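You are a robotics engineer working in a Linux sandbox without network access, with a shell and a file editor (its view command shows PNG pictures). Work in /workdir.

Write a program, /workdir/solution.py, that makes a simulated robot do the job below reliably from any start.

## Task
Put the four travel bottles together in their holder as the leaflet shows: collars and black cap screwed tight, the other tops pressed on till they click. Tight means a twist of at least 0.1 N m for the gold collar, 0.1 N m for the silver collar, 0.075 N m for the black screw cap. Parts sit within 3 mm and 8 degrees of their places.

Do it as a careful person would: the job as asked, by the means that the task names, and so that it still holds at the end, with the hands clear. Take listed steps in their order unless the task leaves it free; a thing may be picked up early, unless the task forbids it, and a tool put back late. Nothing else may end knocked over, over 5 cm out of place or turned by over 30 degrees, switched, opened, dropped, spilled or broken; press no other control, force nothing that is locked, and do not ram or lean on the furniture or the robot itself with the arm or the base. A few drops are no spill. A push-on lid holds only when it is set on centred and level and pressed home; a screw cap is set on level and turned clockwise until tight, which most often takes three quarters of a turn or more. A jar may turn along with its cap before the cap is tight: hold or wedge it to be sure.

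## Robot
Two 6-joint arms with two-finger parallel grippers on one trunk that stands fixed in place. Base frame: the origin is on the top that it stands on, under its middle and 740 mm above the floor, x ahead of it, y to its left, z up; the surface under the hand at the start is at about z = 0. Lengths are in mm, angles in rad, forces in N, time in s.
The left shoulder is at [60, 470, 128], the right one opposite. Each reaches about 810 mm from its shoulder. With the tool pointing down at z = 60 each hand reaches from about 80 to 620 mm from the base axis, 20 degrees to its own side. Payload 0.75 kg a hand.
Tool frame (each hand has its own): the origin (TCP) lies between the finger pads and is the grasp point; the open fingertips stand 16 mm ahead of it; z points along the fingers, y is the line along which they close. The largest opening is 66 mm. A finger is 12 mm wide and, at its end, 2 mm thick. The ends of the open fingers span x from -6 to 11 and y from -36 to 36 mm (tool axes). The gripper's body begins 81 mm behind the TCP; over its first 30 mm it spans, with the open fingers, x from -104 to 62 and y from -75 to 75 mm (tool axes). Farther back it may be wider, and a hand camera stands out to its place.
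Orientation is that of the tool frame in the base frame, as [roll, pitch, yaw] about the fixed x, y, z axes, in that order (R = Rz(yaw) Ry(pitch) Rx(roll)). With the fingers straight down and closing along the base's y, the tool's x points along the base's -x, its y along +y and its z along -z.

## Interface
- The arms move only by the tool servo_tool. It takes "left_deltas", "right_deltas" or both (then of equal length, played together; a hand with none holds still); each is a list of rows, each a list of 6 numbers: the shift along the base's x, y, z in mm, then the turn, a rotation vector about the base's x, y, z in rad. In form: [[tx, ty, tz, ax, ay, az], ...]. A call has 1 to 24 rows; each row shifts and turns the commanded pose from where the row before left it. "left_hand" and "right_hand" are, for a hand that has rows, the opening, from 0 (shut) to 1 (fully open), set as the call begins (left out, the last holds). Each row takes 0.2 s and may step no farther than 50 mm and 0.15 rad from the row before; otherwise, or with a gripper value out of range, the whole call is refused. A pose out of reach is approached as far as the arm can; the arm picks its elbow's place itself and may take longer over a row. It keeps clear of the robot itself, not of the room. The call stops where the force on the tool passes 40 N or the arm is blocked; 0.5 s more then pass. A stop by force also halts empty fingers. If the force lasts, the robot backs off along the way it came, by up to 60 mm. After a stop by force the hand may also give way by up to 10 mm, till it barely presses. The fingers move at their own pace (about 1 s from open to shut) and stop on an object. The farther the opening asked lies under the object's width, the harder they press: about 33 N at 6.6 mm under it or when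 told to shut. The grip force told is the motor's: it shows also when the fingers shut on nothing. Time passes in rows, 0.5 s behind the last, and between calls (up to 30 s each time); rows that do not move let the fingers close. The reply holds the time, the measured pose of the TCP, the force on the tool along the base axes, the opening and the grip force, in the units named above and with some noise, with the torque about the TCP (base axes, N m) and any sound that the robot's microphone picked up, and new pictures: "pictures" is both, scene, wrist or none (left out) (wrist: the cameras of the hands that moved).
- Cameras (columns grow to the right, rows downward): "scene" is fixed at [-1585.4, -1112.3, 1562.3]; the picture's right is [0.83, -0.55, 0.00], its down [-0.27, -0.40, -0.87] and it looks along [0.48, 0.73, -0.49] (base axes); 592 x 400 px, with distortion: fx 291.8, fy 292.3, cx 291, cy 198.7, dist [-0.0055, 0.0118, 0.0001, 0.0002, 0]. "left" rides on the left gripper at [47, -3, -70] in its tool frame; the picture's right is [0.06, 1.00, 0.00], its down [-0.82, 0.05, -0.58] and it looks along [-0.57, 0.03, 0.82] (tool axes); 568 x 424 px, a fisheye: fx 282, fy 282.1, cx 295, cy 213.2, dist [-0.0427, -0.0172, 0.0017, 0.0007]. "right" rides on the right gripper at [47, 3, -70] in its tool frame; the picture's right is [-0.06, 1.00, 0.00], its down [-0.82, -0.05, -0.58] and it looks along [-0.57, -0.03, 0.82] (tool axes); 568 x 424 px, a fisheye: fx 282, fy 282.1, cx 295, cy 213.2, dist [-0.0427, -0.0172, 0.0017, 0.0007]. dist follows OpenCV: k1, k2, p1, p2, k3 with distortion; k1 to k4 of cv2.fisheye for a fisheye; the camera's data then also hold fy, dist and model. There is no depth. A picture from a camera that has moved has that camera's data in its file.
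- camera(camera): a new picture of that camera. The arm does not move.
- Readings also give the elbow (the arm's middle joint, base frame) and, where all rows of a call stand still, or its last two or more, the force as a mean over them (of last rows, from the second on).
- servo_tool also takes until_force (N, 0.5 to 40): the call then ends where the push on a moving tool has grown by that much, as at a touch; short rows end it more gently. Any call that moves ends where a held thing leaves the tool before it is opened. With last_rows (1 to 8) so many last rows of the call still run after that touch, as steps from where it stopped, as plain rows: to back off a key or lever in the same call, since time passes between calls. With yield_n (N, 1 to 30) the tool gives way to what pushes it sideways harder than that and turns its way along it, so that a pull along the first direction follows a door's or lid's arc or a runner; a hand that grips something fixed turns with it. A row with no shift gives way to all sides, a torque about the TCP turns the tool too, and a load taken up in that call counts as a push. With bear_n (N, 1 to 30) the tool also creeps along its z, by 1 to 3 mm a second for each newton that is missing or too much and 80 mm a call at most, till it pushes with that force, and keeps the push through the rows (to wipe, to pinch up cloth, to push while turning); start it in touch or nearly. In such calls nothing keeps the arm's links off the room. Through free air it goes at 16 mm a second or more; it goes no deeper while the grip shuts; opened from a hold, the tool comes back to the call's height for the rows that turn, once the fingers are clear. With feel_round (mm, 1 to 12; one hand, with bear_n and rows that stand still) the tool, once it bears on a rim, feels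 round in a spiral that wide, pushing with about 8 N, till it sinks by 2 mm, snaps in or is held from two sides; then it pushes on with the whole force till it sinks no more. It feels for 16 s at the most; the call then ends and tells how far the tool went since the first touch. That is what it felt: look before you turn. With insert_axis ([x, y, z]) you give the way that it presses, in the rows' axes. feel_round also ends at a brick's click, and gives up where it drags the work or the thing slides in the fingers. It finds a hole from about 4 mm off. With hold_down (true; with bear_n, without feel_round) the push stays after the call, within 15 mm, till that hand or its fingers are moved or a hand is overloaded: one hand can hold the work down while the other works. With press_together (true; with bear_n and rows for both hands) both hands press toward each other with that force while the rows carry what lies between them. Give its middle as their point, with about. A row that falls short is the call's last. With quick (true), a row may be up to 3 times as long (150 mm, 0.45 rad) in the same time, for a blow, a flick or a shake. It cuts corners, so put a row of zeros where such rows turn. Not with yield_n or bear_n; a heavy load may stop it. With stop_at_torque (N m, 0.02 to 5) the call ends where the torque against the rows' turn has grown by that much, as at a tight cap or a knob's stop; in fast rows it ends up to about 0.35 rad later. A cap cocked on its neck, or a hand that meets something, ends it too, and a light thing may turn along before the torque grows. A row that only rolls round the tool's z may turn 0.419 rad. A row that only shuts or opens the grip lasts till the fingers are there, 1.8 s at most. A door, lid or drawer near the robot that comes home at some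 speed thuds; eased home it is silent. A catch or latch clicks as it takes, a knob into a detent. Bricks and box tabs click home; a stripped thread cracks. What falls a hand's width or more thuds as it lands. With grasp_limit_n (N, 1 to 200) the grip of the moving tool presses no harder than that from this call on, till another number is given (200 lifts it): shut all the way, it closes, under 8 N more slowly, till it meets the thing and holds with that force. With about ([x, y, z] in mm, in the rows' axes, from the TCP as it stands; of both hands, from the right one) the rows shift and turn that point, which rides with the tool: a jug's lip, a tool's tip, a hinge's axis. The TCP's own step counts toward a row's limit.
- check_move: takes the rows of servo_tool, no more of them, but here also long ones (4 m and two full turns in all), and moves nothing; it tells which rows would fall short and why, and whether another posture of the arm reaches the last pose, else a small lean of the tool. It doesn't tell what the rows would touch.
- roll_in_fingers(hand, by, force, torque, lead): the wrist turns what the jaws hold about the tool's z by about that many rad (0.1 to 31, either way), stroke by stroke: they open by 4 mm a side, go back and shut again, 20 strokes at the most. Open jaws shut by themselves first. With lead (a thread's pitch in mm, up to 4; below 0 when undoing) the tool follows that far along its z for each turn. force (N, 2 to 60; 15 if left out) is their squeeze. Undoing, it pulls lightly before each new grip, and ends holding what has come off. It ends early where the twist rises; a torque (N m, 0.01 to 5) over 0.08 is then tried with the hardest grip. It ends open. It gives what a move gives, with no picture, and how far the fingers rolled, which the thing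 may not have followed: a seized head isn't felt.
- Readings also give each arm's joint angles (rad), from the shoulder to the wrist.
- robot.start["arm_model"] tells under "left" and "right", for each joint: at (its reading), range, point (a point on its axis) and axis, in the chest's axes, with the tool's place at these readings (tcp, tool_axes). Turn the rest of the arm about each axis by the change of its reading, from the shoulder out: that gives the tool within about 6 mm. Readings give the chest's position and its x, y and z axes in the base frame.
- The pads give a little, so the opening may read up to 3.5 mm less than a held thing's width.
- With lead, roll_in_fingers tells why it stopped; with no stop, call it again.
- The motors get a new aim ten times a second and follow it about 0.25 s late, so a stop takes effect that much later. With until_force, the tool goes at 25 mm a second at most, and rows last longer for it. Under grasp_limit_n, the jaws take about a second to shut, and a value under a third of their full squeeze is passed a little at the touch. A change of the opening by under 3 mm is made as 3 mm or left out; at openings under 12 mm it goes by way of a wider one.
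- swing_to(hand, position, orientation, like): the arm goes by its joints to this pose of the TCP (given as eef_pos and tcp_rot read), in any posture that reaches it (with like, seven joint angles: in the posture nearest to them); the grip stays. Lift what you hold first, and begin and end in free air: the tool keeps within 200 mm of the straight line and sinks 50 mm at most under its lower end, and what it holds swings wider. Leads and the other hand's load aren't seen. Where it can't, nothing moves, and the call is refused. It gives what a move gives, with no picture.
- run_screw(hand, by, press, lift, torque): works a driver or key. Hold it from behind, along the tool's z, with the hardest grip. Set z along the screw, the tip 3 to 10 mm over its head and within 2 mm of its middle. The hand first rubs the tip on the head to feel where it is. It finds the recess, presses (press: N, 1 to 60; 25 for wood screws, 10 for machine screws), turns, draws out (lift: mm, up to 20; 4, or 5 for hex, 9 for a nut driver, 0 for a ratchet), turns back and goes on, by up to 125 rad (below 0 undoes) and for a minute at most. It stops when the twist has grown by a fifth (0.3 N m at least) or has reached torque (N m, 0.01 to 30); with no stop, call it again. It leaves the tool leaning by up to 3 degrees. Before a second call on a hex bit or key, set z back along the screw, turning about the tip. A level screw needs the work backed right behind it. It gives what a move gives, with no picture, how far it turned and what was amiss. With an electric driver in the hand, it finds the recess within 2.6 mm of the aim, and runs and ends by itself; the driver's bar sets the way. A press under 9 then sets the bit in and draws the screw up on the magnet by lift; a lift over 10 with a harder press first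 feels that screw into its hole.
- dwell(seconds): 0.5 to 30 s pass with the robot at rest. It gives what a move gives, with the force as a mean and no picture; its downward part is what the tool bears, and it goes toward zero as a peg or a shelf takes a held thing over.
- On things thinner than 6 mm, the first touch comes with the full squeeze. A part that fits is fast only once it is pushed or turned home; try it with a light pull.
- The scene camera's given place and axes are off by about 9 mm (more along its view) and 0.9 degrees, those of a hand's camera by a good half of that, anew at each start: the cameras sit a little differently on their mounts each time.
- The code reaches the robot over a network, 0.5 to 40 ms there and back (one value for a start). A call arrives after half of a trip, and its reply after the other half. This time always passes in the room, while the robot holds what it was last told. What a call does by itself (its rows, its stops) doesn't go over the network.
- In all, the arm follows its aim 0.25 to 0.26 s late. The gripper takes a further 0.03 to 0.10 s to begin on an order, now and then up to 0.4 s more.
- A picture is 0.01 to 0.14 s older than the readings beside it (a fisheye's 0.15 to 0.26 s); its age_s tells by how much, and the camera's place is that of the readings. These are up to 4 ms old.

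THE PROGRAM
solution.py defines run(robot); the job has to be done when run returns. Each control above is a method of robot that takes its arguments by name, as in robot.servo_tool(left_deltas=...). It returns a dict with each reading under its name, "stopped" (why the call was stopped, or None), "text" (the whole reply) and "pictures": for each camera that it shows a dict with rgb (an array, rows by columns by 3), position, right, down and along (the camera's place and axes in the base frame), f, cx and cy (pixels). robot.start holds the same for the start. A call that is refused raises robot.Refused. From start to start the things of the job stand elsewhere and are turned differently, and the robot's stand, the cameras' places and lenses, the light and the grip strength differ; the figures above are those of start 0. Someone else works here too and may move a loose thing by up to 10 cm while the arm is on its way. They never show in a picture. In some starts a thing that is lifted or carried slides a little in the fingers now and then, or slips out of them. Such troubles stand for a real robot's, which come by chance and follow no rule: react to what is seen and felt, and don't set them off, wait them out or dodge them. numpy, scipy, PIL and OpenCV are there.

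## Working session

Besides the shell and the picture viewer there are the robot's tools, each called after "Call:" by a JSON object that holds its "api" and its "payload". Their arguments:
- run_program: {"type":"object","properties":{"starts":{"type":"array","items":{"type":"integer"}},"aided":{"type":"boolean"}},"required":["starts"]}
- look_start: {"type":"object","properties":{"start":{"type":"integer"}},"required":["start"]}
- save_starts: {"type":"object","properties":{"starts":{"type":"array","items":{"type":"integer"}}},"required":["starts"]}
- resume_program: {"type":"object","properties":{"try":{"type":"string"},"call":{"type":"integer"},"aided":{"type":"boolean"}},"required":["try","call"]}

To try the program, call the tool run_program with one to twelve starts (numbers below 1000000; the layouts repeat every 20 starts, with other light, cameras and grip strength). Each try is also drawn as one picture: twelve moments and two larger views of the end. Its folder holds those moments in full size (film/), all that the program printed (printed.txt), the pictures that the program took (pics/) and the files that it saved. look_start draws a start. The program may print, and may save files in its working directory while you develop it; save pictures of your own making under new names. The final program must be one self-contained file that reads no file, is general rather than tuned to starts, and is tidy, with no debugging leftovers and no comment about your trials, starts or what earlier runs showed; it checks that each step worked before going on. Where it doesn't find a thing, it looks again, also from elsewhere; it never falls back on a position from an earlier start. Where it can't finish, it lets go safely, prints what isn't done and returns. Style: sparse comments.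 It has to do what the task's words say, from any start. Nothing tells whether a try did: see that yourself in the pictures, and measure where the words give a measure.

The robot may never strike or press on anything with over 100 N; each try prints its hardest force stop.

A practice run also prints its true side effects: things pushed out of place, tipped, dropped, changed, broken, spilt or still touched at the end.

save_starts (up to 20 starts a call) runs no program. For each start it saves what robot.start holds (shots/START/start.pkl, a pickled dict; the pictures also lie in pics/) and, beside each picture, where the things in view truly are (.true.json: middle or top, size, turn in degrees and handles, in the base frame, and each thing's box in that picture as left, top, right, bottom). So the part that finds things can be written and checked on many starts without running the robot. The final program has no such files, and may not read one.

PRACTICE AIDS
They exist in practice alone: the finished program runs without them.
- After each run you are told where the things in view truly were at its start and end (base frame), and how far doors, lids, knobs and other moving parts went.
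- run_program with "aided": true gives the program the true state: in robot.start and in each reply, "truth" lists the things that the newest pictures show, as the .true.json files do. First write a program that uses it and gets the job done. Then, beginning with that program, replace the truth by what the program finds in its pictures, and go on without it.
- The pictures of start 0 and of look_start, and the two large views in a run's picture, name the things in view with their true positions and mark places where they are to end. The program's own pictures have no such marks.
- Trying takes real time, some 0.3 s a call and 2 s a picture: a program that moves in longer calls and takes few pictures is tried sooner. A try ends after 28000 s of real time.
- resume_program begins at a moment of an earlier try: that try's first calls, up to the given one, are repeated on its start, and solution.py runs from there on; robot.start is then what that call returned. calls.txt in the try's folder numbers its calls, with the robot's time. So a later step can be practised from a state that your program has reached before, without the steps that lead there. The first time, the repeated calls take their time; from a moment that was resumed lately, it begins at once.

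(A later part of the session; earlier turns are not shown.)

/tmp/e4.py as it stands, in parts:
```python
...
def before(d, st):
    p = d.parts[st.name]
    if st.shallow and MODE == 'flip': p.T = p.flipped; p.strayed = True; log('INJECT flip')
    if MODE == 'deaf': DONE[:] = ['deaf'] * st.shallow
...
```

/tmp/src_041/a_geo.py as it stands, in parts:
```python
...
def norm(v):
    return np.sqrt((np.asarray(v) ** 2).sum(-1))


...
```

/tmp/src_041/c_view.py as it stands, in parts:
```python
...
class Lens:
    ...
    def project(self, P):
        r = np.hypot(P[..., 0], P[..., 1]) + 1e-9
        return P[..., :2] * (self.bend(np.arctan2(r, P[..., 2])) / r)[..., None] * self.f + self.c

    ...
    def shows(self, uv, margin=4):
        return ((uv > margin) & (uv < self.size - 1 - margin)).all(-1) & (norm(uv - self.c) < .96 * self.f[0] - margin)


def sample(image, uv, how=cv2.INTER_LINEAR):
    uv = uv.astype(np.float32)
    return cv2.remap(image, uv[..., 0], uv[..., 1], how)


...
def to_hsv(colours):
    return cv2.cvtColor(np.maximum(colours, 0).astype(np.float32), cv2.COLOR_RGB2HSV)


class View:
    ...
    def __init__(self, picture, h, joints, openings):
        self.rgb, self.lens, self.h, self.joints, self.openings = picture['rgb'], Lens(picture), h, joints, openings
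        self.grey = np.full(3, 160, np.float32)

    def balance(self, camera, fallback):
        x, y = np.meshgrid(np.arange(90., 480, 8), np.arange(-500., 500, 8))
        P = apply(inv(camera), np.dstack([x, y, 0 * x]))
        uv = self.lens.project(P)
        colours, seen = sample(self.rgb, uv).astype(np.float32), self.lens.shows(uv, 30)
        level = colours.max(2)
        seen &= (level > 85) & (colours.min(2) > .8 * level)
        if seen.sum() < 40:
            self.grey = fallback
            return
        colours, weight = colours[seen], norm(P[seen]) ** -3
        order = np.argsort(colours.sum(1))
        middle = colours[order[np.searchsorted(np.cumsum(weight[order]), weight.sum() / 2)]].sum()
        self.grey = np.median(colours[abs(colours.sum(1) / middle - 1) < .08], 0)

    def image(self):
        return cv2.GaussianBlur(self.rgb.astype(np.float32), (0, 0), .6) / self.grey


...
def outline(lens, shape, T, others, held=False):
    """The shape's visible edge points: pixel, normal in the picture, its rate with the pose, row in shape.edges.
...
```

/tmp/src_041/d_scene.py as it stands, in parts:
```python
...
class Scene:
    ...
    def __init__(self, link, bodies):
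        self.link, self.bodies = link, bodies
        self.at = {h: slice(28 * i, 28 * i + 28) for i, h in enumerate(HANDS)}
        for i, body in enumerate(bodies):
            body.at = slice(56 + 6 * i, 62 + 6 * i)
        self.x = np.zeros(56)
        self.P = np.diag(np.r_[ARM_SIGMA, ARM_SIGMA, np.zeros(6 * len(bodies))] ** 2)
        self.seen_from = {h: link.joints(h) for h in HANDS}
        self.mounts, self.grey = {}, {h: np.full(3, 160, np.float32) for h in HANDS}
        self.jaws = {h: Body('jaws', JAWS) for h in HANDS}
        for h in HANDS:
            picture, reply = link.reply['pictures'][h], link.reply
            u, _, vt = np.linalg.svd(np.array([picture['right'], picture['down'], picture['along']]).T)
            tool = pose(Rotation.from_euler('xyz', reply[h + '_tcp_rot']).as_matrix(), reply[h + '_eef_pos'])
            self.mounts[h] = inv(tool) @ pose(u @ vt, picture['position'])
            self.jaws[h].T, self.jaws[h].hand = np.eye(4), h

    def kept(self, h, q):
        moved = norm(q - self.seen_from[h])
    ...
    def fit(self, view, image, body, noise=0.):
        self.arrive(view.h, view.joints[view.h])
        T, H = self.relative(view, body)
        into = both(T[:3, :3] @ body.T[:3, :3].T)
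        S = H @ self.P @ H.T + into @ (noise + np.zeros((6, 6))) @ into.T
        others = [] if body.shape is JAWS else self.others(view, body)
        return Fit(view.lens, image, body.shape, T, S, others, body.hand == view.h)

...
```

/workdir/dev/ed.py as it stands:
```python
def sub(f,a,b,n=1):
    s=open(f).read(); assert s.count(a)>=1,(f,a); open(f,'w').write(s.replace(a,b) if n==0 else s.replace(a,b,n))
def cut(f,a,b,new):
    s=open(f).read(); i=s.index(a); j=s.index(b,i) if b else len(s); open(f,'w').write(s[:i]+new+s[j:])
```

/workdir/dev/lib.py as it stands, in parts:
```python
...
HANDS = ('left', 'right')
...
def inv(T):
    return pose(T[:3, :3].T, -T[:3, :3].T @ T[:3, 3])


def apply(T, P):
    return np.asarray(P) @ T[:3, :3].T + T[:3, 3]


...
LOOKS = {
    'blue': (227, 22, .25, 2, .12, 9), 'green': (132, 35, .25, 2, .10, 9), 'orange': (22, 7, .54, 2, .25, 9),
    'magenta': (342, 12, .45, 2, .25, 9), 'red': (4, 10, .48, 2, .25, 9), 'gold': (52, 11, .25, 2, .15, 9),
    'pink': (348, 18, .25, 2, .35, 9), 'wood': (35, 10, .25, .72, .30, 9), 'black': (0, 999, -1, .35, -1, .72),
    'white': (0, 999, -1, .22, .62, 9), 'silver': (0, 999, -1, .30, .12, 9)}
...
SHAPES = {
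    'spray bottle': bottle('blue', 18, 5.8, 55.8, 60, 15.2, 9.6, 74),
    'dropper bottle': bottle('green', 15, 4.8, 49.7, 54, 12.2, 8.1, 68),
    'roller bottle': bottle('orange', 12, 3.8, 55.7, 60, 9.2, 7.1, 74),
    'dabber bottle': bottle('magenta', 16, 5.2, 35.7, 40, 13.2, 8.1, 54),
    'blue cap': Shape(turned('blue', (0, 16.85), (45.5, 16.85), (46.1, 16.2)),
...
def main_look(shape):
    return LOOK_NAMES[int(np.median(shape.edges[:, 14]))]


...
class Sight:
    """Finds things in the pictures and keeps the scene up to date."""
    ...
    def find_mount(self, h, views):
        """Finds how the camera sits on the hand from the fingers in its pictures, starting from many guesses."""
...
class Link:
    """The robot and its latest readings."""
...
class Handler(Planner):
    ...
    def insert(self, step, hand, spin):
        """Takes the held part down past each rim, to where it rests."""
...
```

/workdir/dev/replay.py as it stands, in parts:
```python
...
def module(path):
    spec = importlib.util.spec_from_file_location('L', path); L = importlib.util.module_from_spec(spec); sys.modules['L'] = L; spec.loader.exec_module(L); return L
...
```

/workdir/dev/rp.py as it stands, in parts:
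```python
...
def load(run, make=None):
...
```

View /tmp/t.png

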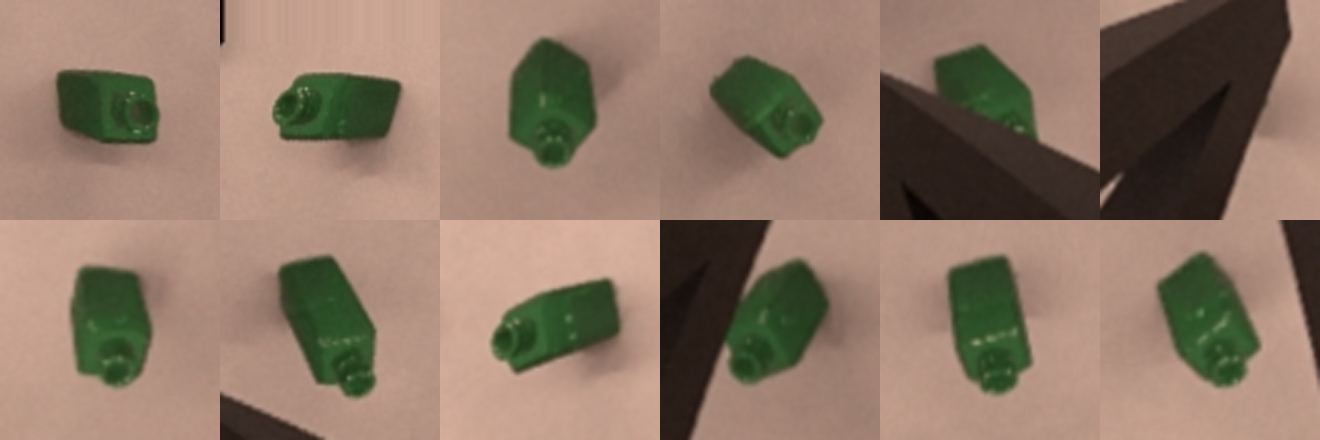

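View /tmp/t2.png

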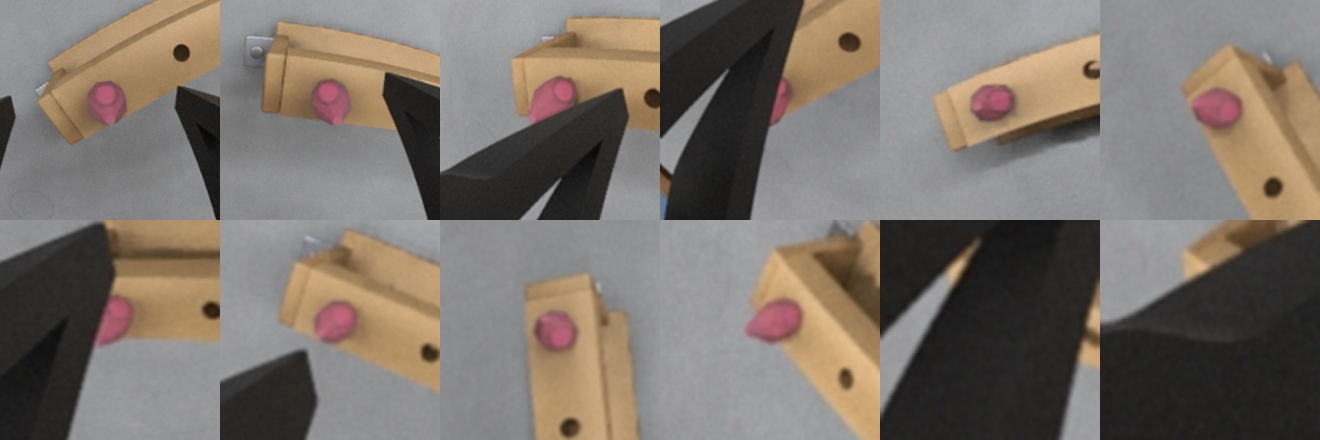

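Call:
{"api": "save_starts", "payload": {"starts": [400,401,402,403,404,405,406,407,408,409,410,411,412,413,414,415,416,417,418,419]}}

```text
shots/400: start.pkl, pics/000_scene.true.json, pics/000_right.true.json, pics/000_left.true.json
shots/401: start.pkl, pics/000_scene.true.json, pics/000_right.true.json, pics/000_left.true.json
shots/402: start.pkl, pics/000_scene.true.json, pics/000_right.true.json, pics/000_left.true.json
shots/403: start.pkl, pics/000_scene.true.json, pics/000_right.true.json, pics/000_left.true.json
shots/404: start.pkl, pics/000_scene.true.json, pics/000_right.true.json, pics/000_left.true.json
shots/405: start.pkl, pics/000_scene.true.json, pics/000_right.true.json, pics/000_left.true.json
shots/406: start.pkl, pics/000_scene.true.json, pics/000_right.true.json, pics/000_left.true.json
shots/407: start.pkl, pics/000_scene.true.json, pics/000_right.true.json, pics/000_left.true.json
shots/408: start.pkl, pics/000_scene.true.json, pics/000_right.true.json, pics/000_left.true.json
shots/409: start.pkl, pics/000_scene.true.json, pics/000_right.true.json, pics/000_left.true.json
shots/410: start.pkl, pics/000_scene.true.json, pics/000_right.true.json, pics/000_left.true.json
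shots/411: start.pkl, pics/000_scene.true.json, pics/000_right.true.json, pics/000_left.true.json
shots/412: start.pkl, pics/000_scene.true.json, pics/000_right.true.json, pics/000_left.true.json
shots/413: start.pkl, pics/000_scene.true.json, pics/000_right.true.json, pics/000_left.true.json
shots/414: start.pkl, pics/000_scene.true.json, pics/000_right.true.json, pics/000_left.true.json
shots/415: start.pkl, pics/000_scene.true.json, pics/000_right.true.json, pics/000_left.true.json
shots/416: start.pkl, pics/000_scene.true.json, pics/000_right.true.json, pics/000_left.true.json
shots/417: start.pkl, pics/000_scene.true.json, pics/000_right.true.json, pics/000_left.true.json
shots/418: start.pkl, pics/000_scene.true.json, pics/000_right.true.json, pics/000_left.true.json
shots/419: start.pkl, pics/000_scene.true.json, pics/000_right.true.json, pics/000_left.true.json
```

```bash
cd /workdir; ls shots | tr '\n' ' '; du -sh shots; cat src/b_things.py
```

```text
0 1 10 11 12 13 14 15 16 17 18 19 2 3 4 400 401 402 403 404 405 406 407 408 409 410 411 412 413 414 415 416 417 418 419 5 6 7 8 9 123M	shots
FINGERS = {side: finger(side) for side in (1, -1)}
JAWS = open_jaws(JAW_EDGES)
WRIST_PARTS = Shape(box((-30, 45), (-75, 75), (-112, -80)), box((-104, 62), (-28, 28), (-150, -81)),
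                    box((-35, 35), (-35, 35), (-215, -112)), box((30, 66), (-22, 22), (-90, -64)))

POCKETS = {'spray bottle': (90, 19), 'dropper bottle': (25, 16), 'roller bottle': (-33, 13),
           'dabber bottle': (-90, 17)}
HOLES = 67.5, 22.5, -22.5, -67.5
HANGS = {'spray pump': 61.5, 'pipette': 57.5, 'glass stopper': 42}
# How many degrees a flange props a lying part up; how far a soft part gives in the grip.
PROPPED = {'spray pump': 7, 'pipette': 5, 'gold collar': -15}
GIVE = {'red bulb': 7}


def holder_shape(hx=32, hy=125, top=26, pockets=POCKETS.values()):
    return Shape(box((-hx, hx), (-hy, hy), (0, top), 'wood'),
                 *[box((-11, 11), (s * hy, s * (hy + 22)), (0, 3)) for s in (1, -1)],
                 rims=[opening(square(y, half, top - 1.4), UP, 'wood', .7) for y, half in pockets])


def rack_shape(hx=16, hy=99, top=70, beam=20, post=8, foot=4.3, fx=24.9, hole=4.6):
    return Shape(box((-hx, hx), (-hy, hy), (top - beam, top), 'wood'), box((-fx, fx), (-hy, hy), (0, foot), 'wood'),
                 *[box((-hx, hx), (s * (hy - post), s * hy), (foot, top - beam), 'wood') for s in (1, -1)],
                 *[box((-11, 11), (s * hy, s * (hy + 22)), (0, 3)) for s in (1, -1)],
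                 rims=[opening(ring(top, hole) + [0, -22.5, 0], UP, 'wood')])


HOLDER, RACK = holder_shape(), rack_shape()
LEAFLET = Shape(Solid([(x, y, z) for y in (-210, 210) for x, z in ((0, 0), (193, 265), (193, 0))]))
LEAFLET_BERTH = Shape(Solid([(x, y, z) for y in (-222, 222) for x, z in ((36, 60), (188, 275), (200, 275), (200, 60))]))
STANDING = [(Shape(turned(None, (0, 55), (900, 55), n=12)), np.eye(4))] + [
    (Shape(turned(None, (0, 100), (25, 100), n=12), turned(None, (25, 65), (170, 65), n=12)),
     pose(p=shoulder(h) * [1, 1, 0])) for h in HANDS]
# The wall behind the holder, and the strip along it where other things stand; in the holder's frame.
BACKGROUND = Shape(box((345, 420), (-900, 900), (0, 130)), box((400, 500), (-900, 900), (0, 900)))

# Plan views for the search: height, look, and rectangles (x, y, half x, half y, weight).
PLANS = {
    'holder': (26, 'wood', [(0, 0, 42, 135, -.5), (0, 0, 32, 125, 1),
                            *[(0, y, half, half, -1.5) for y, half in POCKETS.values()]]),
    'rack': (70, 'wood', [(8, 0, 24, 110, -.8), (0, 0, 16, 99, 1), (0, 0, 7, 80, .2)]),
    'leaflet': (0, 'white', [(-5, 0, 25, 235, -1), (10, 0, 10, 210, 1.5)])}

SHAPES = {
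    'spray bottle': bottle('blue', 18, 5.8, 55.8, 60, 15.2, 9.6, 74),
    'dropper bottle': bottle('green', 15, 4.8, 49.7, 54, 12.2, 8.1, 68),
    'roller bottle': bottle('orange', 12, 3.8, 55.7, 60, 9.2, 7.1, 74),
    'dabber bottle': bottle('magenta', 16, 5.2, 35.7, 40, 13.2, 8.1, 54),
    'blue cap': Shape(turned('blue', (0, 16.85), (45.5, 16.85), (46.1, 16.2)),
                      rims=[opening(ring(0, 14), -UP, 'blue')]),
    'gold collar': Shape(turned('gold', (0, 16.5), (1.8, 16.5)),
                         turned('gold', (1.8, 13.6), (12.8, 13.6), (14.3, 12.5)),
                         rims=[opening(ring(14.3, 6.45), UP, 'gold', .15)]),
    'red bulb': Shape(turned('red', (0, 8.2), (21, 9), (26, 8.7), (30.5, 7.3), (33.3, 4)),
                      rims=[opening(ring(0, 4.3), -UP, 'red')]),
    'black screw cap': Shape(turned('black', (0, 11), (29.2, 11), (30, 10.2)),
                             rims=[opening(ring(0, 7.7), -UP, 'silver')]),
    'silver collar': Shape(turned('silver', (0, 12), (12.8, 12), (14.3, 11.2), slop=.3),
                           rims=[opening(ring(14.3, 4.6), UP, 'silver', .15), opening(ring(0, 8.9), -UP, 'silver')]),
    'spray head': Shape(turned('black', (0, 7), (13.3, 7), (13.9, 6.4)), rims=[opening(ring(0, 2.3), -UP, 'silver')]),
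    'roller ball': Shape(turned('white', (0, 3.2), (1, 3.9), (8, 3.9), slop=.3),
                         turned('white', (8, 6.9), (16, 6.9), (19.7, 5.2), slop=.3),
                         turned('silver', (19.7, 4), (22, 2.8), (23, 1), slop=.5)),
    'spray pump': Shape(turned('white', (0, 1.55), (41, 1.55), n=12), turned(None, (41, 2), (46, 3.4), (61.5, 4)),
                        turned('white', (61.5, 9), (63, 9)), turned('white', (63, 6.05), (76.4, 6.05)),
                        turned('white', (76.4, 2), (85.3, 2), n=12)),
    'pipette': Shape(turned('white', (0, 1), (8, 3.4), (57.5, 3.4), n=12), turned('white', (57.5, 7.5), (59, 7.5)),
                     turned('white', (59, 4.1), (72.7, 4.1), (73.4, 3.4))),
    'glass stopper': Shape(turned('pink', (0, 1.5), (34, 1.5), n=12), turned(None, (34, 4), (42, 4)),
                           turned('pink', (42, 7), (46.6, 8.7), (59, 8.6), (72.2, 2.1)))}
```

Call:
{"api": "save_starts", "payload": {"starts": [420,421,422,423,424,425,426,427,428,429,430,431,432,433,434,435,436,437,438,439]}}

```text
shots/420: start.pkl, pics/000_scene.true.json, pics/000_right.true.json, pics/000_left.true.json
shots/421: start.pkl, pics/000_scene.true.json, pics/000_right.true.json, pics/000_left.true.json
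shots/422: start.pkl, pics/000_scene.true.json, pics/000_right.true.json, pics/000_left.true.json
shots/423: start.pkl, pics/000_scene.true.json, pics/000_right.true.json, pics/000_left.true.json
shots/424: start.pkl, pics/000_scene.true.json, pics/000_right.true.json, pics/000_left.true.json
shots/425: start.pkl, pics/000_scene.true.json, pics/000_right.true.json, pics/000_left.true.json
shots/426: start.pkl, pics/000_scene.true.json, pics/000_right.true.json, pics/000_left.true.json
shots/427: start.pkl, pics/000_scene.true.json, pics/000_right.true.json, pics/000_left.true.json
shots/428: start.pkl, pics/000_scene.true.json, pics/000_right.true.json, pics/000_left.true.json
shots/429: start.pkl, pics/000_scene.true.json, pics/000_right.true.json, pics/000_left.true.json
shots/430: start.pkl, pics/000_scene.true.json, pics/000_right.true.json, pics/000_left.true.json
shots/431: start.pkl, pics/000_scene.true.json, pics/000_right.true.json, pics/000_left.true.json
shots/432: start.pkl, pics/000_scene.true.json, pics/000_right.true.json, pics/000_left.true.json
shots/433: start.pkl, pics/000_scene.true.json, pics/000_right.true.json, pics/000_left.true.json
shots/434: start.pkl, pics/000_scene.true.json, pics/000_right.true.json, pics/000_left.true.json
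shots/435: start.pkl, pics/000_scene.true.json, pics/000_right.true.json, pics/000_left.true.json
shots/436: start.pkl, pics/000_scene.true.json, pics/000_right.true.json, pics/000_left.true.json
shots/437: start.pkl, pics/000_scene.true.json, pics/000_right.true.json, pics/000_left.true.json
shots/438: start.pkl, pics/000_scene.true.json, pics/000_right.true.json, pics/000_left.true.json
shots/439: start.pkl, pics/000_scene.true.json, pics/000_right.true.json, pics/000_left.true.json
```

Call:
{"api": "save_starts", "payload": {"starts": [440,441,442,443,444,445,446,447,448,449,450,451,452,453,454,455,456,457,458,459]}}

```text
shots/440: start.pkl, pics/000_scene.true.json, pics/000_right.true.json, pics/000_left.true.json
shots/441: start.pkl, pics/000_scene.true.json, pics/000_right.true.json, pics/000_left.true.json
shots/442: start.pkl, pics/000_scene.true.json, pics/000_right.true.json, pics/000_left.true.json
shots/443: start.pkl, pics/000_scene.true.json, pics/000_right.true.json, pics/000_left.true.json
shots/444: start.pkl, pics/000_scene.true.json, pics/000_right.true.json, pics/000_left.true.json
shots/445: start.pkl, pics/000_scene.true.json, pics/000_right.true.json, pics/000_left.true.json
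shots/446: start.pkl, pics/000_scene.true.json, pics/000_right.true.json, pics/000_left.true.json
shots/447: start.pkl, pics/000_scene.true.json, pics/000_right.true.json, pics/000_left.true.json
shots/448: start.pkl, pics/000_scene.true.json, pics/000_right.true.json, pics/000_left.true.json
shots/449: start.pkl, pics/000_scene.true.json, pics/000_right.true.json, pics/000_left.true.json
shots/450: start.pkl, pics/000_scene.true.json, pics/000_right.true.json, pics/000_left.true.json
shots/451: start.pkl, pics/000_scene.true.json, pics/000_right.true.json, pics/000_left.true.json
shots/452: start.pkl, pics/000_scene.true.json, pics/000_right.true.json, pics/000_left.true.json
shots/453: start.pkl, pics/000_scene.true.json, pics/000_right.true.json, pics/000_left.true.json
shots/454: start.pkl, pics/000_scene.true.json, pics/000_right.true.json, pics/000_left.true.json
shots/455: start.pkl, pics/000_scene.true.json, pics/000_right.true.json, pics/000_left.true.json
shots/456: start.pkl, pics/000_scene.true.json, pics/000_right.true.json, pics/000_left.true.json
shots/457: start.pkl, pics/000_scene.true.json, pics/000_right.true.json, pics/000_left.true.json
shots/458: start.pkl, pics/000_scene.true.json, pics/000_right.true.json, pics/000_left.true.json
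shots/459: start.pkl, pics/000_scene.true.json, pics/000_right.true.json, pics/000_left.true.json
```

Call:
{"api": "save_starts", "payload": {"starts": [460,461,462,463,464,465,466,467,468,469,470,471,472,473,474,475,476,477,478,479]}}

```text
shots/460: start.pkl, pics/000_scene.true.json, pics/000_right.true.json, pics/000_left.true.json
shots/461: start.pkl, pics/000_scene.true.json, pics/000_right.true.json, pics/000_left.true.json
shots/462: start.pkl, pics/000_scene.true.json, pics/000_right.true.json, pics/000_left.true.json
shots/463: start.pkl, pics/000_scene.true.json, pics/000_right.true.json, pics/000_left.true.json
shots/464: start.pkl, pics/000_scene.true.json, pics/000_right.true.json, pics/000_left.true.json
shots/465: start.pkl, pics/000_scene.true.json, pics/000_right.true.json, pics/000_left.true.json
shots/466: start.pkl, pics/000_scene.true.json, pics/000_right.true.json, pics/000_left.true.json
shots/467: start.pkl, pics/000_scene.true.json, pics/000_right.true.json, pics/000_left.true.json
shots/468: start.pkl, pics/000_scene.true.json, pics/000_right.true.json, pics/000_left.true.json
shots/469: start.pkl, pics/000_scene.true.json, pics/000_right.true.json, pics/000_left.true.json
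shots/470: start.pkl, pics/000_scene.true.json, pics/000_right.true.json, pics/000_left.true.json
shots/471: start.pkl, pics/000_scene.true.json, pics/000_right.true.json, pics/000_left.true.json
shots/472: start.pkl, pics/000_scene.true.json, pics/000_right.true.json, pics/000_left.true.json
shots/473: start.pkl, pics/000_scene.true.json, pics/000_right.true.json, pics/000_left.true.json
shots/474: start.pkl, pics/000_scene.true.json, pics/000_right.true.json, pics/000_left.true.json
shots/475: start.pkl, pics/000_scene.true.json, pics/000_right.true.json, pics/000_left.true.json
shots/476: start.pkl, pics/000_scene.true.json, pics/000_right.true.json, pics/000_left.true.json
shots/477: start.pkl, pics/000_scene.true.json, pics/000_right.true.json, pics/000_left.true.json
shots/478: start.pkl, pics/000_scene.true.json, pics/000_right.true.json, pics/000_left.true.json
shots/479: start.pkl, pics/000_scene.true.json, pics/000_right.true.json, pics/000_left.true.json
```

Call:
{"api": "save_starts", "payload": {"starts": [480,481,482,483,484,485,486,487,488,489,490,491,492,493,494,495,496,497,498,499]}}

```text
shots/480: start.pkl, pics/000_scene.true.json, pics/000_right.true.json, pics/000_left.true.json
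shots/481: start.pkl, pics/000_scene.true.json, pics/000_right.true.json, pics/000_left.true.json
shots/482: start.pkl, pics/000_scene.true.json, pics/000_right.true.json, pics/000_left.true.json
shots/483: start.pkl, pics/000_scene.true.json, pics/000_right.true.json, pics/000_left.true.json
shots/484: start.pkl, pics/000_scene.true.json, pics/000_right.true.json, pics/000_left.true.json
shots/485: start.pkl, pics/000_scene.true.json, pics/000_right.true.json, pics/000_left.true.json
shots/486: start.pkl, pics/000_scene.true.json, pics/000_right.true.json, pics/000_left.true.json
shots/487: start.pkl, pics/000_scene.true.json, pics/000_right.true.json, pics/000_left.true.json
shots/488: start.pkl, pics/000_scene.true.json, pics/000_right.true.json, pics/000_left.true.json
shots/489: start.pkl, pics/000_scene.true.json, pics/000_right.true.json, pics/000_left.true.json
shots/490: start.pkl, pics/000_scene.true.json, pics/000_right.true.json, pics/000_left.true.json
shots/491: start.pkl, pics/000_scene.true.json, pics/000_right.true.json, pics/000_left.true.json
shots/492: start.pkl, pics/000_scene.true.json, pics/000_right.true.json, pics/000_left.true.json
shots/493: start.pkl, pics/000_scene.true.json, pics/000_right.true.json, pics/000_left.true.json
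shots/494: start.pkl, pics/000_scene.true.json, pics/000_right.true.json, pics/000_left.true.json
shots/495: start.pkl, pics/000_scene.true.json, pics/000_right.true.json, pics/000_left.true.json
shots/496: start.pkl, pics/000_scene.true.json, pics/000_right.true.json, pics/000_left.true.json
shots/497: start.pkl, pics/000_scene.true.json, pics/000_right.true.json, pics/000_left.true.json
shots/498: start.pkl, pics/000_scene.true.json, pics/000_right.true.json, pics/000_left.true.json
shots/499: start.pkl, pics/000_scene.true.json, pics/000_right.true.json, pics/000_left.true.json
```

Call:
{"api": "save_starts", "payload": {"starts": [500,501,502,503,504,505,506,507,508,509,510,511,512,513,514,515,516,517,518,519]}}

```text
shots/500: start.pkl, pics/000_scene.true.json, pics/000_right.true.json, pics/000_left.true.json
shots/501: start.pkl, pics/000_scene.true.json, pics/000_right.true.json, pics/000_left.true.json
shots/502: start.pkl, pics/000_scene.true.json, pics/000_right.true.json, pics/000_left.true.json
shots/503: start.pkl, pics/000_scene.true.json, pics/000_right.true.json, pics/000_left.true.json
shots/504: start.pkl, pics/000_scene.true.json, pics/000_right.true.json, pics/000_left.true.json
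shots/505: start.pkl, pics/000_scene.true.json, pics/000_right.true.json, pics/000_left.true.json
shots/506: start.pkl, pics/000_scene.true.json, pics/000_right.true.json, pics/000_left.true.json
shots/507: start.pkl, pics/000_scene.true.json, pics/000_right.true.json, pics/000_left.true.json
shots/508: start.pkl, pics/000_scene.true.json, pics/000_right.true.json, pics/000_left.true.json
shots/509: start.pkl, pics/000_scene.true.json, pics/000_right.true.json, pics/000_left.true.json
shots/510: start.pkl, pics/000_scene.true.json, pics/000_right.true.json, pics/000_left.true.json
shots/511: start.pkl, pics/000_scene.true.json, pics/000_right.true.json, pics/000_left.true.json
shots/512: start.pkl, pics/000_scene.true.json, pics/000_right.true.json, pics/000_left.true.json
shots/513: start.pkl, pics/000_scene.true.json, pics/000_right.true.json, pics/000_left.true.json
shots/514: start.pkl, pics/000_scene.true.json, pics/000_right.true.json, pics/000_left.true.json
shots/515: start.pkl, pics/000_scene.true.json, pics/000_right.true.json, pics/000_left.true.json
shots/516: start.pkl, pics/000_scene.true.json, pics/000_right.true.json, pics/000_left.true.json
shots/517: start.pkl, pics/000_scene.true.json, pics/000_right.true.json, pics/000_left.true.json
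shots/518: start.pkl, pics/000_scene.true.json, pics/000_right.true.json, pics/000_left.true.json
shots/519: start.pkl, pics/000_scene.true.json, pics/000_right.true.json, pics/000_left.true.json
```

Call:
{"api": "save_starts", "payload": {"starts": [520,521,522,523,524,525,526,527,528,529,530,531,532,533,534,535,536,537,538,539]}}

```text
shots/520: start.pkl, pics/000_scene.true.json, pics/000_right.true.json, pics/000_left.true.json
shots/521: start.pkl, pics/000_scene.true.json, pics/000_right.true.json, pics/000_left.true.json
shots/522: start.pkl, pics/000_scene.true.json, pics/000_right.true.json, pics/000_left.true.json
shots/523: start.pkl, pics/000_scene.true.json, pics/000_right.true.json, pics/000_left.true.json
shots/524: start.pkl, pics/000_scene.true.json, pics/000_right.true.json, pics/000_left.true.json
shots/525: start.pkl, pics/000_scene.true.json, pics/000_right.true.json, pics/000_left.true.json
shots/526: start.pkl, pics/000_scene.true.json, pics/000_right.true.json, pics/000_left.true.json
shots/527: start.pkl, pics/000_scene.true.json, pics/000_right.true.json, pics/000_left.true.json
shots/528: start.pkl, pics/000_scene.true.json, pics/000_right.true.json, pics/000_left.true.json
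shots/529: start.pkl, pics/000_scene.true.json, pics/000_right.true.json, pics/000_left.true.json
shots/530: start.pkl, pics/000_scene.true.json, pics/000_right.true.json, pics/000_left.true.json
shots/531: start.pkl, pics/000_scene.true.json, pics/000_right.true.json, pics/000_left.true.json
shots/532: start.pkl, pics/000_scene.true.json, pics/000_right.true.json, pics/000_left.true.json
shots/533: start.pkl, pics/000_scene.true.json, pics/000_right.true.json, pics/000_left.true.json
shots/534: start.pkl, pics/000_scene.true.json, pics/000_right.true.json, pics/000_left.true.json
shots/535: start.pkl, pics/000_scene.true.json, pics/000_right.true.json, pics/000_left.true.json
shots/536: start.pkl, pics/000_scene.true.json, pics/000_right.true.json, pics/000_left.true.json
shots/537: start.pkl, pics/000_scene.true.json, pics/000_right.true.json, pics/000_left.true.json
shots/538: start.pkl, pics/000_scene.true.json, pics/000_right.true.json, pics/000_left.true.json
shots/539: start.pkl, pics/000_scene.true.json, pics/000_right.true.json, pics/000_left.true.json
```

Call:
{"api": "save_starts", "payload": {"starts": [540,541,542,543,544,545,546,547,548,549,550,551,552,553,554,555,556,557,558,559]}}

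```text
shots/540: start.pkl, pics/000_scene.true.json, pics/000_right.true.json, pics/000_left.true.json
shots/541: start.pkl, pics/000_scene.true.json, pics/000_right.true.json, pics/000_left.true.json
shots/542: start.pkl, pics/000_scene.true.json, pics/000_right.true.json, pics/000_left.true.json
shots/543: start.pkl, pics/000_scene.true.json, pics/000_right.true.json, pics/000_left.true.json
shots/544: start.pkl, pics/000_scene.true.json, pics/000_right.true.json, pics/000_left.true.json
shots/545: start.pkl, pics/000_scene.true.json, pics/000_right.true.json, pics/000_left.true.json
shots/546: start.pkl, pics/000_scene.true.json, pics/000_right.true.json, pics/000_left.true.json
shots/547: start.pkl, pics/000_scene.true.json, pics/000_right.true.json, pics/000_left.true.json
shots/548: start.pkl, pics/000_scene.true.json, pics/000_right.true.json, pics/000_left.true.json
shots/549: start.pkl, pics/000_scene.true.json, pics/000_right.true.json, pics/000_left.true.json
shots/550: start.pkl, pics/000_scene.true.json, pics/000_right.true.json, pics/000_left.true.json
shots/551: start.pkl, pics/000_scene.true.json, pics/000_right.true.json, pics/000_left.true.json
shots/552: start.pkl, pics/000_scene.true.json, pics/000_right.true.json, pics/000_left.true.json
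shots/553: start.pkl, pics/000_scene.true.json, pics/000_right.true.json, pics/000_left.true.json
shots/554: start.pkl, pics/000_scene.true.json, pics/000_right.true.json, pics/000_left.true.json
shots/555: start.pkl, pics/000_scene.true.json, pics/000_right.true.json, pics/000_left.true.json
shots/556: start.pkl, pics/000_scene.true.json, pics/000_right.true.json, pics/000_left.true.json
shots/557: start.pkl, pics/000_scene.true.json, pics/000_right.true.json, pics/000_left.true.json
shots/558: start.pkl, pics/000_scene.true.json, pics/000_right.true.json, pics/000_left.true.json
shots/559: start.pkl, pics/000_scene.true.json, pics/000_right.true.json, pics/000_left.true.json
```

Call:
{"api": "save_starts", "payload": {"starts": [560,561,562,563,564,565,566,567,568,569,570,571,572,573,574,575,576,577,578,579]}}

```text
shots/560: start.pkl, pics/000_scene.true.json, pics/000_right.true.json, pics/000_left.true.json
shots/561: start.pkl, pics/000_scene.true.json, pics/000_right.true.json, pics/000_left.true.json
shots/562: start.pkl, pics/000_scene.true.json, pics/000_right.true.json, pics/000_left.true.json
shots/563: start.pkl, pics/000_scene.true.json, pics/000_right.true.json, pics/000_left.true.json
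shots/564: start.pkl, pics/000_scene.true.json, pics/000_right.true.json, pics/000_left.true.json
shots/565: start.pkl, pics/000_scene.true.json, pics/000_right.true.json, pics/000_left.true.json
shots/566: start.pkl, pics/000_scene.true.json, pics/000_right.true.json, pics/000_left.true.json
shots/567: start.pkl, pics/000_scene.true.json, pics/000_right.true.json, pics/000_left.true.json
shots/568: start.pkl, pics/000_scene.true.json, pics/000_right.true.json, pics/000_left.true.json
shots/569: start.pkl, pics/000_scene.true.json, pics/000_right.true.json, pics/000_left.true.json
shots/570: start.pkl, pics/000_scene.true.json, pics/000_right.true.json, pics/000_left.true.json
shots/571: start.pkl, pics/000_scene.true.json, pics/000_right.true.json, pics/000_left.true.json
shots/572: start.pkl, pics/000_scene.true.json, pics/000_right.true.json, pics/000_left.true.json
shots/573: start.pkl, pics/000_scene.true.json, pics/000_right.true.json, pics/000_left.true.json
shots/574: start.pkl, pics/000_scene.true.json, pics/000_right.true.json, pics/000_left.true.json
shots/575: start.pkl, pics/000_scene.true.json, pics/000_right.true.json, pics/000_left.true.json
shots/576: start.pkl, pics/000_scene.true.json, pics/000_right.true.json, pics/000_left.true.json
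shots/577: start.pkl, pics/000_scene.true.json, pics/000_right.true.json, pics/000_left.true.json
shots/578: start.pkl, pics/000_scene.true.json, pics/000_right.true.json, pics/000_left.true.json
shots/579: start.pkl, pics/000_scene.true.json, pics/000_right.true.json, pics/000_left.true.json
```

Call:
{"api": "save_starts", "payload": {"starts": [580,581,582,583,584,585,586,587,588,589,590,591,592,593,594,595,596,597,598,599]}}

```text
shots/580: start.pkl, pics/000_scene.true.json, pics/000_right.true.json, pics/000_left.true.json
shots/581: start.pkl, pics/000_scene.true.json, pics/000_right.true.json, pics/000_left.true.json
shots/582: start.pkl, pics/000_scene.true.json, pics/000_right.true.json, pics/000_left.true.json
shots/583: start.pkl, pics/000_scene.true.json, pics/000_right.true.json, pics/000_left.true.json
shots/584: start.pkl, pics/000_scene.true.json, pics/000_right.true.json, pics/000_left.true.json
shots/585: start.pkl, pics/000_scene.true.json, pics/000_right.true.json, pics/000_left.true.json
shots/586: start.pkl, pics/000_scene.true.json, pics/000_right.true.json, pics/000_left.true.json
shots/587: start.pkl, pics/000_scene.true.json, pics/000_right.true.json, pics/000_left.true.json
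shots/588: start.pkl, pics/000_scene.true.json, pics/000_right.true.json, pics/000_left.true.json
shots/589: start.pkl, pics/000_scene.true.json, pics/000_right.true.json, pics/000_left.true.json
shots/590: start.pkl, pics/000_scene.true.json, pics/000_right.true.json, pics/000_left.true.json
shots/591: start.pkl, pics/000_scene.true.json, pics/000_right.true.json, pics/000_left.true.json
shots/592: start.pkl, pics/000_scene.true.json, pics/000_right.true.json, pics/000_left.true.json
shots/593: start.pkl, pics/000_scene.true.json, pics/000_right.true.json, pics/000_left.true.json
shots/594: start.pkl, pics/000_scene.true.json, pics/000_right.true.json, pics/000_left.true.json
shots/595: start.pkl, pics/000_scene.true.json, pics/000_right.true.json, pics/000_left.true.json
shots/596: start.pkl, pics/000_scene.true.json, pics/000_right.true.json, pics/000_left.true.json
shots/597: start.pkl, pics/000_scene.true.json, pics/000_right.true.json, pics/000_left.true.json
shots/598: start.pkl, pics/000_scene.true.json, pics/000_right.true.json, pics/000_left.true.json
shots/599: start.pkl, pics/000_scene.true.json, pics/000_right.true.json, pics/000_left.true.json
```

```bash
cd /workdir; python - <<'E'
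import sys; sys.path.insert(0,'dev')
from ed import *
cut('src/c_view.py','''        self.grey = np.full(3, 160, np.float32)
''','''        colours, weight = colours[seen]''','''        self.grey = None

    def balance(self, camera, last):
        """Notes the table's colour; `last` is what it was in this camera before."""
        x, y = np.meshgrid(np.arange(90., 480, 8), np.arange(-500., 500, 8))
        P = apply(inv(camera), np.dstack([x, y, 0 * x]))
        uv = self.lens.project(P)
        colours = sample(self.rgb, uv).astype(np.float32)
        seen = self.lens.shows(uv, 30) & (colours.mean(2) > 80)
        self.grey = np.median(colours[seen], 0) if last is None else last
        seen &= (colours / self.grey).min(2) > .85 * (colours / self.grey).max(2)
        if seen.sum() < 40:
            return
''')
sub('src/d_scene.py',"{}, {h: np.full(3, 160, np.float32) for h in HANDS}","{}, dict.fromkeys(HANDS)")
sub('src/d_scene.py','''            self.jaws[h].T, self.jaws[h].hand = np.eye(4), h
''','''            self.jaws[h].T, self.jaws[h].hand = np.eye(4), h
            self.view(h, picture)
''')
E
python build.py dev/m_job.py; head -c 700 shots/400/pics/000_left.true.json
cat > /tmp/j4.py <<'E'
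import sys; sys.path.insert(0,'/workdir/dev')
from replay import *
import pickle, itertools, time, json, cv2
L=module('/workdir/dev/lib.py')
class Lk:
    def __init__(s,r): s.reply=r
    joints=L.Link.joints; opening=L.Link.opening
out=[]
for st in range(400+int(sys.argv[1]),600,2):
    r=pickle.load(open(f'/workdir/shots/{st}/start.pkl','rb')); s=L.Sight(Lk(r)); sc=s.scene
    for h in L.HANDS:
        view=sc.view(h,r['pictures'][h]); im=view.image(); s.find_mount(h,[view]); f=sc.fit(view,im,sc.jaws[h]); x=sc.x[sc.at[h]][L.MOUNT]
        uv,nm,*_=L.outline(view.lens,L.JAWS,f.T,[]); g=view.rgb.astype(np.float32).mean(2)
        line=L.sample(g,uv[:,None]+np.arange(-5,5.1,.5)[:,None]*nm[:,None],cv2.INTER_CUBIC); d=np.diff(line,axis=1)*2
        ok=line[:,-1]-line[:,0]>50; blur=np.median((line[ok,-1]-line[ok,0])/d[ok].max(1))/2.5; dark=np.median(line[ok,0])/view.grey.mean()
        flat=abs(cv2.GaussianBlur(g,(0,0),2)/view.grey.mean()-1)<.06; grain=1.48*np.median(abs(view.rgb.astype(np.float32)-cv2.GaussianBlur(view.rgb.astype(np.float32),(0,0),2))[flat])/view.grey.mean()
        cols={}; hsv=L.to_hsv(im); T=json.load(open(f'/workdir/shots/{st}/pics/000_{h}.true.json'))
        for t in (T if isinstance(T,list) else T['things']):
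            if t['name'] in L.SHAPES and 'box' in t:
                look=L.main_look(L.SHAPES[t['name']]); l,u,rr,b=map(int,t['box']); p=hsv[max(u,0):b,max(l,0):rr].reshape(-1,3)
                if L.LOOKS[look][1]>100: continue
                off=(p[:,0]-L.LOOKS[look][0]+180)%360-180; m=(abs(off)<(9 if look=='orange' else 25))&(p[:,1]>.33)&(p[:,2]>.25)
                if m.sum()>60: cols[look]=np.median(off[m]),np.median(p[m,1]),np.median(p[m,2])
        out.append(dict(st=st,h=h,q=f.quality,x=x.copy(),grey=view.grey,blur=blur,dark=dark,grain=grain,cols=cols))
pickle.dump(out,open(f'/tmp/cam{sys.argv[1]}.pkl','wb'))
E
export OMP_NUM_THREADS=1; python /tmp/j4.py 0 & python /tmp/j4.py 1; wait
```

```text
{"time_s": 0.0, "things": [{"name": "spray bottle", "centre": [425.0, -16.0, 37.0], "size": [36.0, 36.0, 74.0], "yaw": 166.0, "tilt": 0, "foot_top_z": [0.0, 74.0], "box": [184, 104, 235, 171]}, {"name": "dropper bottle", "centre": [235.0, 13.0, 34.0], "size": [30.0, 30.0, 68.0], "yaw": 124.0, "tilt": 0, "foot_top_z": [0.0, 68.0], "box": [221, -81, 286, -32]}, {"name": "roller bottle", "centre": [357.0, -87.0, 37.0], "size": [24.0, 24.0, 74.0], "yaw": -92.0, "tilt": 0, "foot_top_z": [0.0, 74.0], "box": [104, 51, 163, 102]}, {"name": "dabber bottle", "centre": [369.0, 64.0, 27.0], "size": [32.0, 32.0, 54.0], "yaw": -19.0, "tilt": 0, "foot_top_z": [0.0, 54.0], "box": [278, 58, 327, 108]}, {"nam
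```

```bash
cd /workdir; cat > /tmp/j5.py <<'E'
import pickle, numpy as np
np.set_printoptions(precision=2,suppress=True,linewidth=200)
O=pickle.load(open('/tmp/cam0.pkl','rb'))+pickle.load(open('/tmp/cam1.pkl','rb'))
def rep(n,f):
    R=sorted((f(o),o['st'],o['h'][0]) for o in O if f(o) is not None); v=[r[0] for r in R]
    if not v: return
    print('%-10s'%n,np.percentile(v,[5,50,95]),'lo',' '.join('%.2f:%d%s'%r for r in R[:3]),' hi',' '.join('%.2f:%d%s'%r for r in R[::-1][:3]))
rep('q',lambda o:o['q']); rep('mount',lambda o:np.linalg.norm(o['x'][:3])); rep('my',lambda o:o['x'][1]); rep('mrot',lambda o:np.degrees(np.linalg.norm(o['x'][3:])))
rep('level',lambda o:o['grey'].mean()); rep('r/b',lambda o:o['grey'][0]/o['grey'][2]); rep('g',lambda o:o['grey'][1]/(o['grey'][0]*o['grey'][2])**.5)
rep('blur',lambda o:o['blur']); rep('dark',lambda o:o['dark']); rep('grain',lambda o:100*o['grain'])
for c in ('blue','green','orange','magenta','red','gold','pink'):
    for k in range(3): rep(c+' '+'hsv'[k],lambda o:o['cols'][c][k] if c in o['cols'] else None)
E
python /tmp/j5.py
```

```text
q          [0.92 0.95 0.97] lo 0.86:457l 0.86:557r 0.86:457r  hi 0.98:507l 0.98:487l 0.98:433r
mount      [ 2.44  6.27 12.87] lo 0.62:531r 1.06:511l 1.20:538l  hi 18.92:487l 17.81:570l 16.65:546l
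my         [-5.13 -0.1   5.34] lo -8.55:595r -7.70:434l -7.33:498l  hi 10.09:432l 9.47:429r 8.26:493r
mrot       [0.2  0.51 0.9 ] lo 0.05:562l 0.07:442r 0.08:558l  hi 1.20:584l 1.13:537l 1.12:509r
level      [134.28 162.33 197.38] lo 114.67:488r 122.33:461r 122.33:501r  hi 237.67:457l 232.67:457r 232.00:463l
r/b        [0.93 1.05 1.15] lo 0.77:554r 0.78:474r 0.81:523r  hi 1.31:425r 1.26:401l 1.21:433l
g          [0.99 1.01 1.03] lo 0.97:486l 0.97:434r 0.97:407l  hi 1.06:472l 1.06:474r 1.05:425l
blur       [0.55 0.71 0.98] lo 0.50:438r 0.51:486l 0.52:559l  hi 1.10:481l 1.10:483r 1.05:403l
dark       [0.24 0.26 0.29] lo 0.21:557r 0.22:510r 0.22:517r  hi 0.31:474r 0.31:567l 0.31:444r
grain      [0.53 0.97 1.78] lo 0.36:457r 0.38:478l 0.40:550r  hi 2.26:407l 2.16:547l 2.15:444r
blue h     [-2.89  1.47  2.89] lo -4.49:578r -4.42:535l -4.24:555l  hi 8.47:482l 8.03:462l 6.93:402l
blue s     [0.5  0.62 0.67] lo 0.37:482l 0.37:462l 0.37:402l  hi 0.68:527r 0.68:547r 0.68:546l
blue v     [0.52 0.74 0.88] lo 0.44:578r 0.44:555l 0.45:448l  hi 0.95:503r 0.94:423r 0.93:523r
green h    [-3.87 -1.03  1.49] lo -8.06:423r -7.14:563r -5.80:463r  hi 3.73:477l 2.49:548r 2.12:458l
green s    [0.42 0.47 0.52] lo 0.35:403r 0.36:423r 0.37:563r  hi 0.56:409r 0.54:529r 0.54:589r
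green v    [0.41 0.5  0.6 ] lo 0.38:555r 0.39:423r 0.40:534r  hi 0.64:483r 0.63:567l 0.62:440l
orange h   [1.04 1.78 3.68] lo -1.11:416l -0.70:536l -0.28:501r  hi 8.59:573l 8.48:493l 8.47:533l
orange s   [0.54 0.75 0.8 ] lo 0.35:433l 0.36:473l 0.36:533l  hi 0.82:409r 0.82:509r 0.81:461r
orange v   [0.63 0.74 0.83] lo 0.50:427l 0.51:416l 0.52:536l  hi 1.23:533l 1.12:453l 1.05:493l
magenta h  [1.86 2.74 3.73] lo 1.39:569l 1.59:554r 1.69:484r  hi 9.55:535l 8.81:485l 8.06:555l
magenta s  [0.6  0.64 0.67] lo 0.34:485l 0.35:555l 0.36:535l  hi 0.68:488r 0.68:594r 0.68:414r
magenta v  [0.72 0.85 0.96] lo 0.53:427l 0.61:451l 0.62:425r  hi 1.11:555l 1.10:485l 1.00:567r
red h      [-18.51   0.22   1.13] lo -19.95:569l -19.95:469l -19.71:492r  hi 24.41:473l 23.27:513r 21.65:533l
red s      [0.54 0.64 0.67] lo 0.36:533l 0.39:473l 0.42:513r  hi 0.71:423r 0.69:507l 0.69:442l
red v      [0.64 0.88 1.03] lo 0.51:463l 0.51:423l 0.51:489r  hi 1.11:489l 1.09:549l 1.09:521l
gold h     [-20.15 -13.6  -10.32] lo -20.93:570l -20.60:490l -20.50:550l  hi -7.27:487r -8.67:431l -8.80:544l
gold s     [0.36 0.58 0.66] lo 0.35:447r 0.35:505r 0.35:427r  hi 0.69:488r 0.68:588r 0.68:428r
gold v     [0.59 0.77 1.4 ] lo 0.54:448l 0.56:419r 0.57:488l  hi 1.49:465r 1.48:521r 1.48:525r
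pink h     [4.03 5.27 7.96] lo 3.02:498r 3.03:495r 3.15:475r  hi 9.50:584l 9.26:517r 8.93:557r
pink s     [0.42 0.45 0.46] lo 0.39:498r 0.40:458r 0.40:418r  hi 0.47:488r 0.47:552r 0.47:545r
pink v     [0.97 1.06 1.15] lo 0.86:538r 0.93:427r 0.94:401l  hi 1.20:461r 1.18:494r 1.18:520r
```

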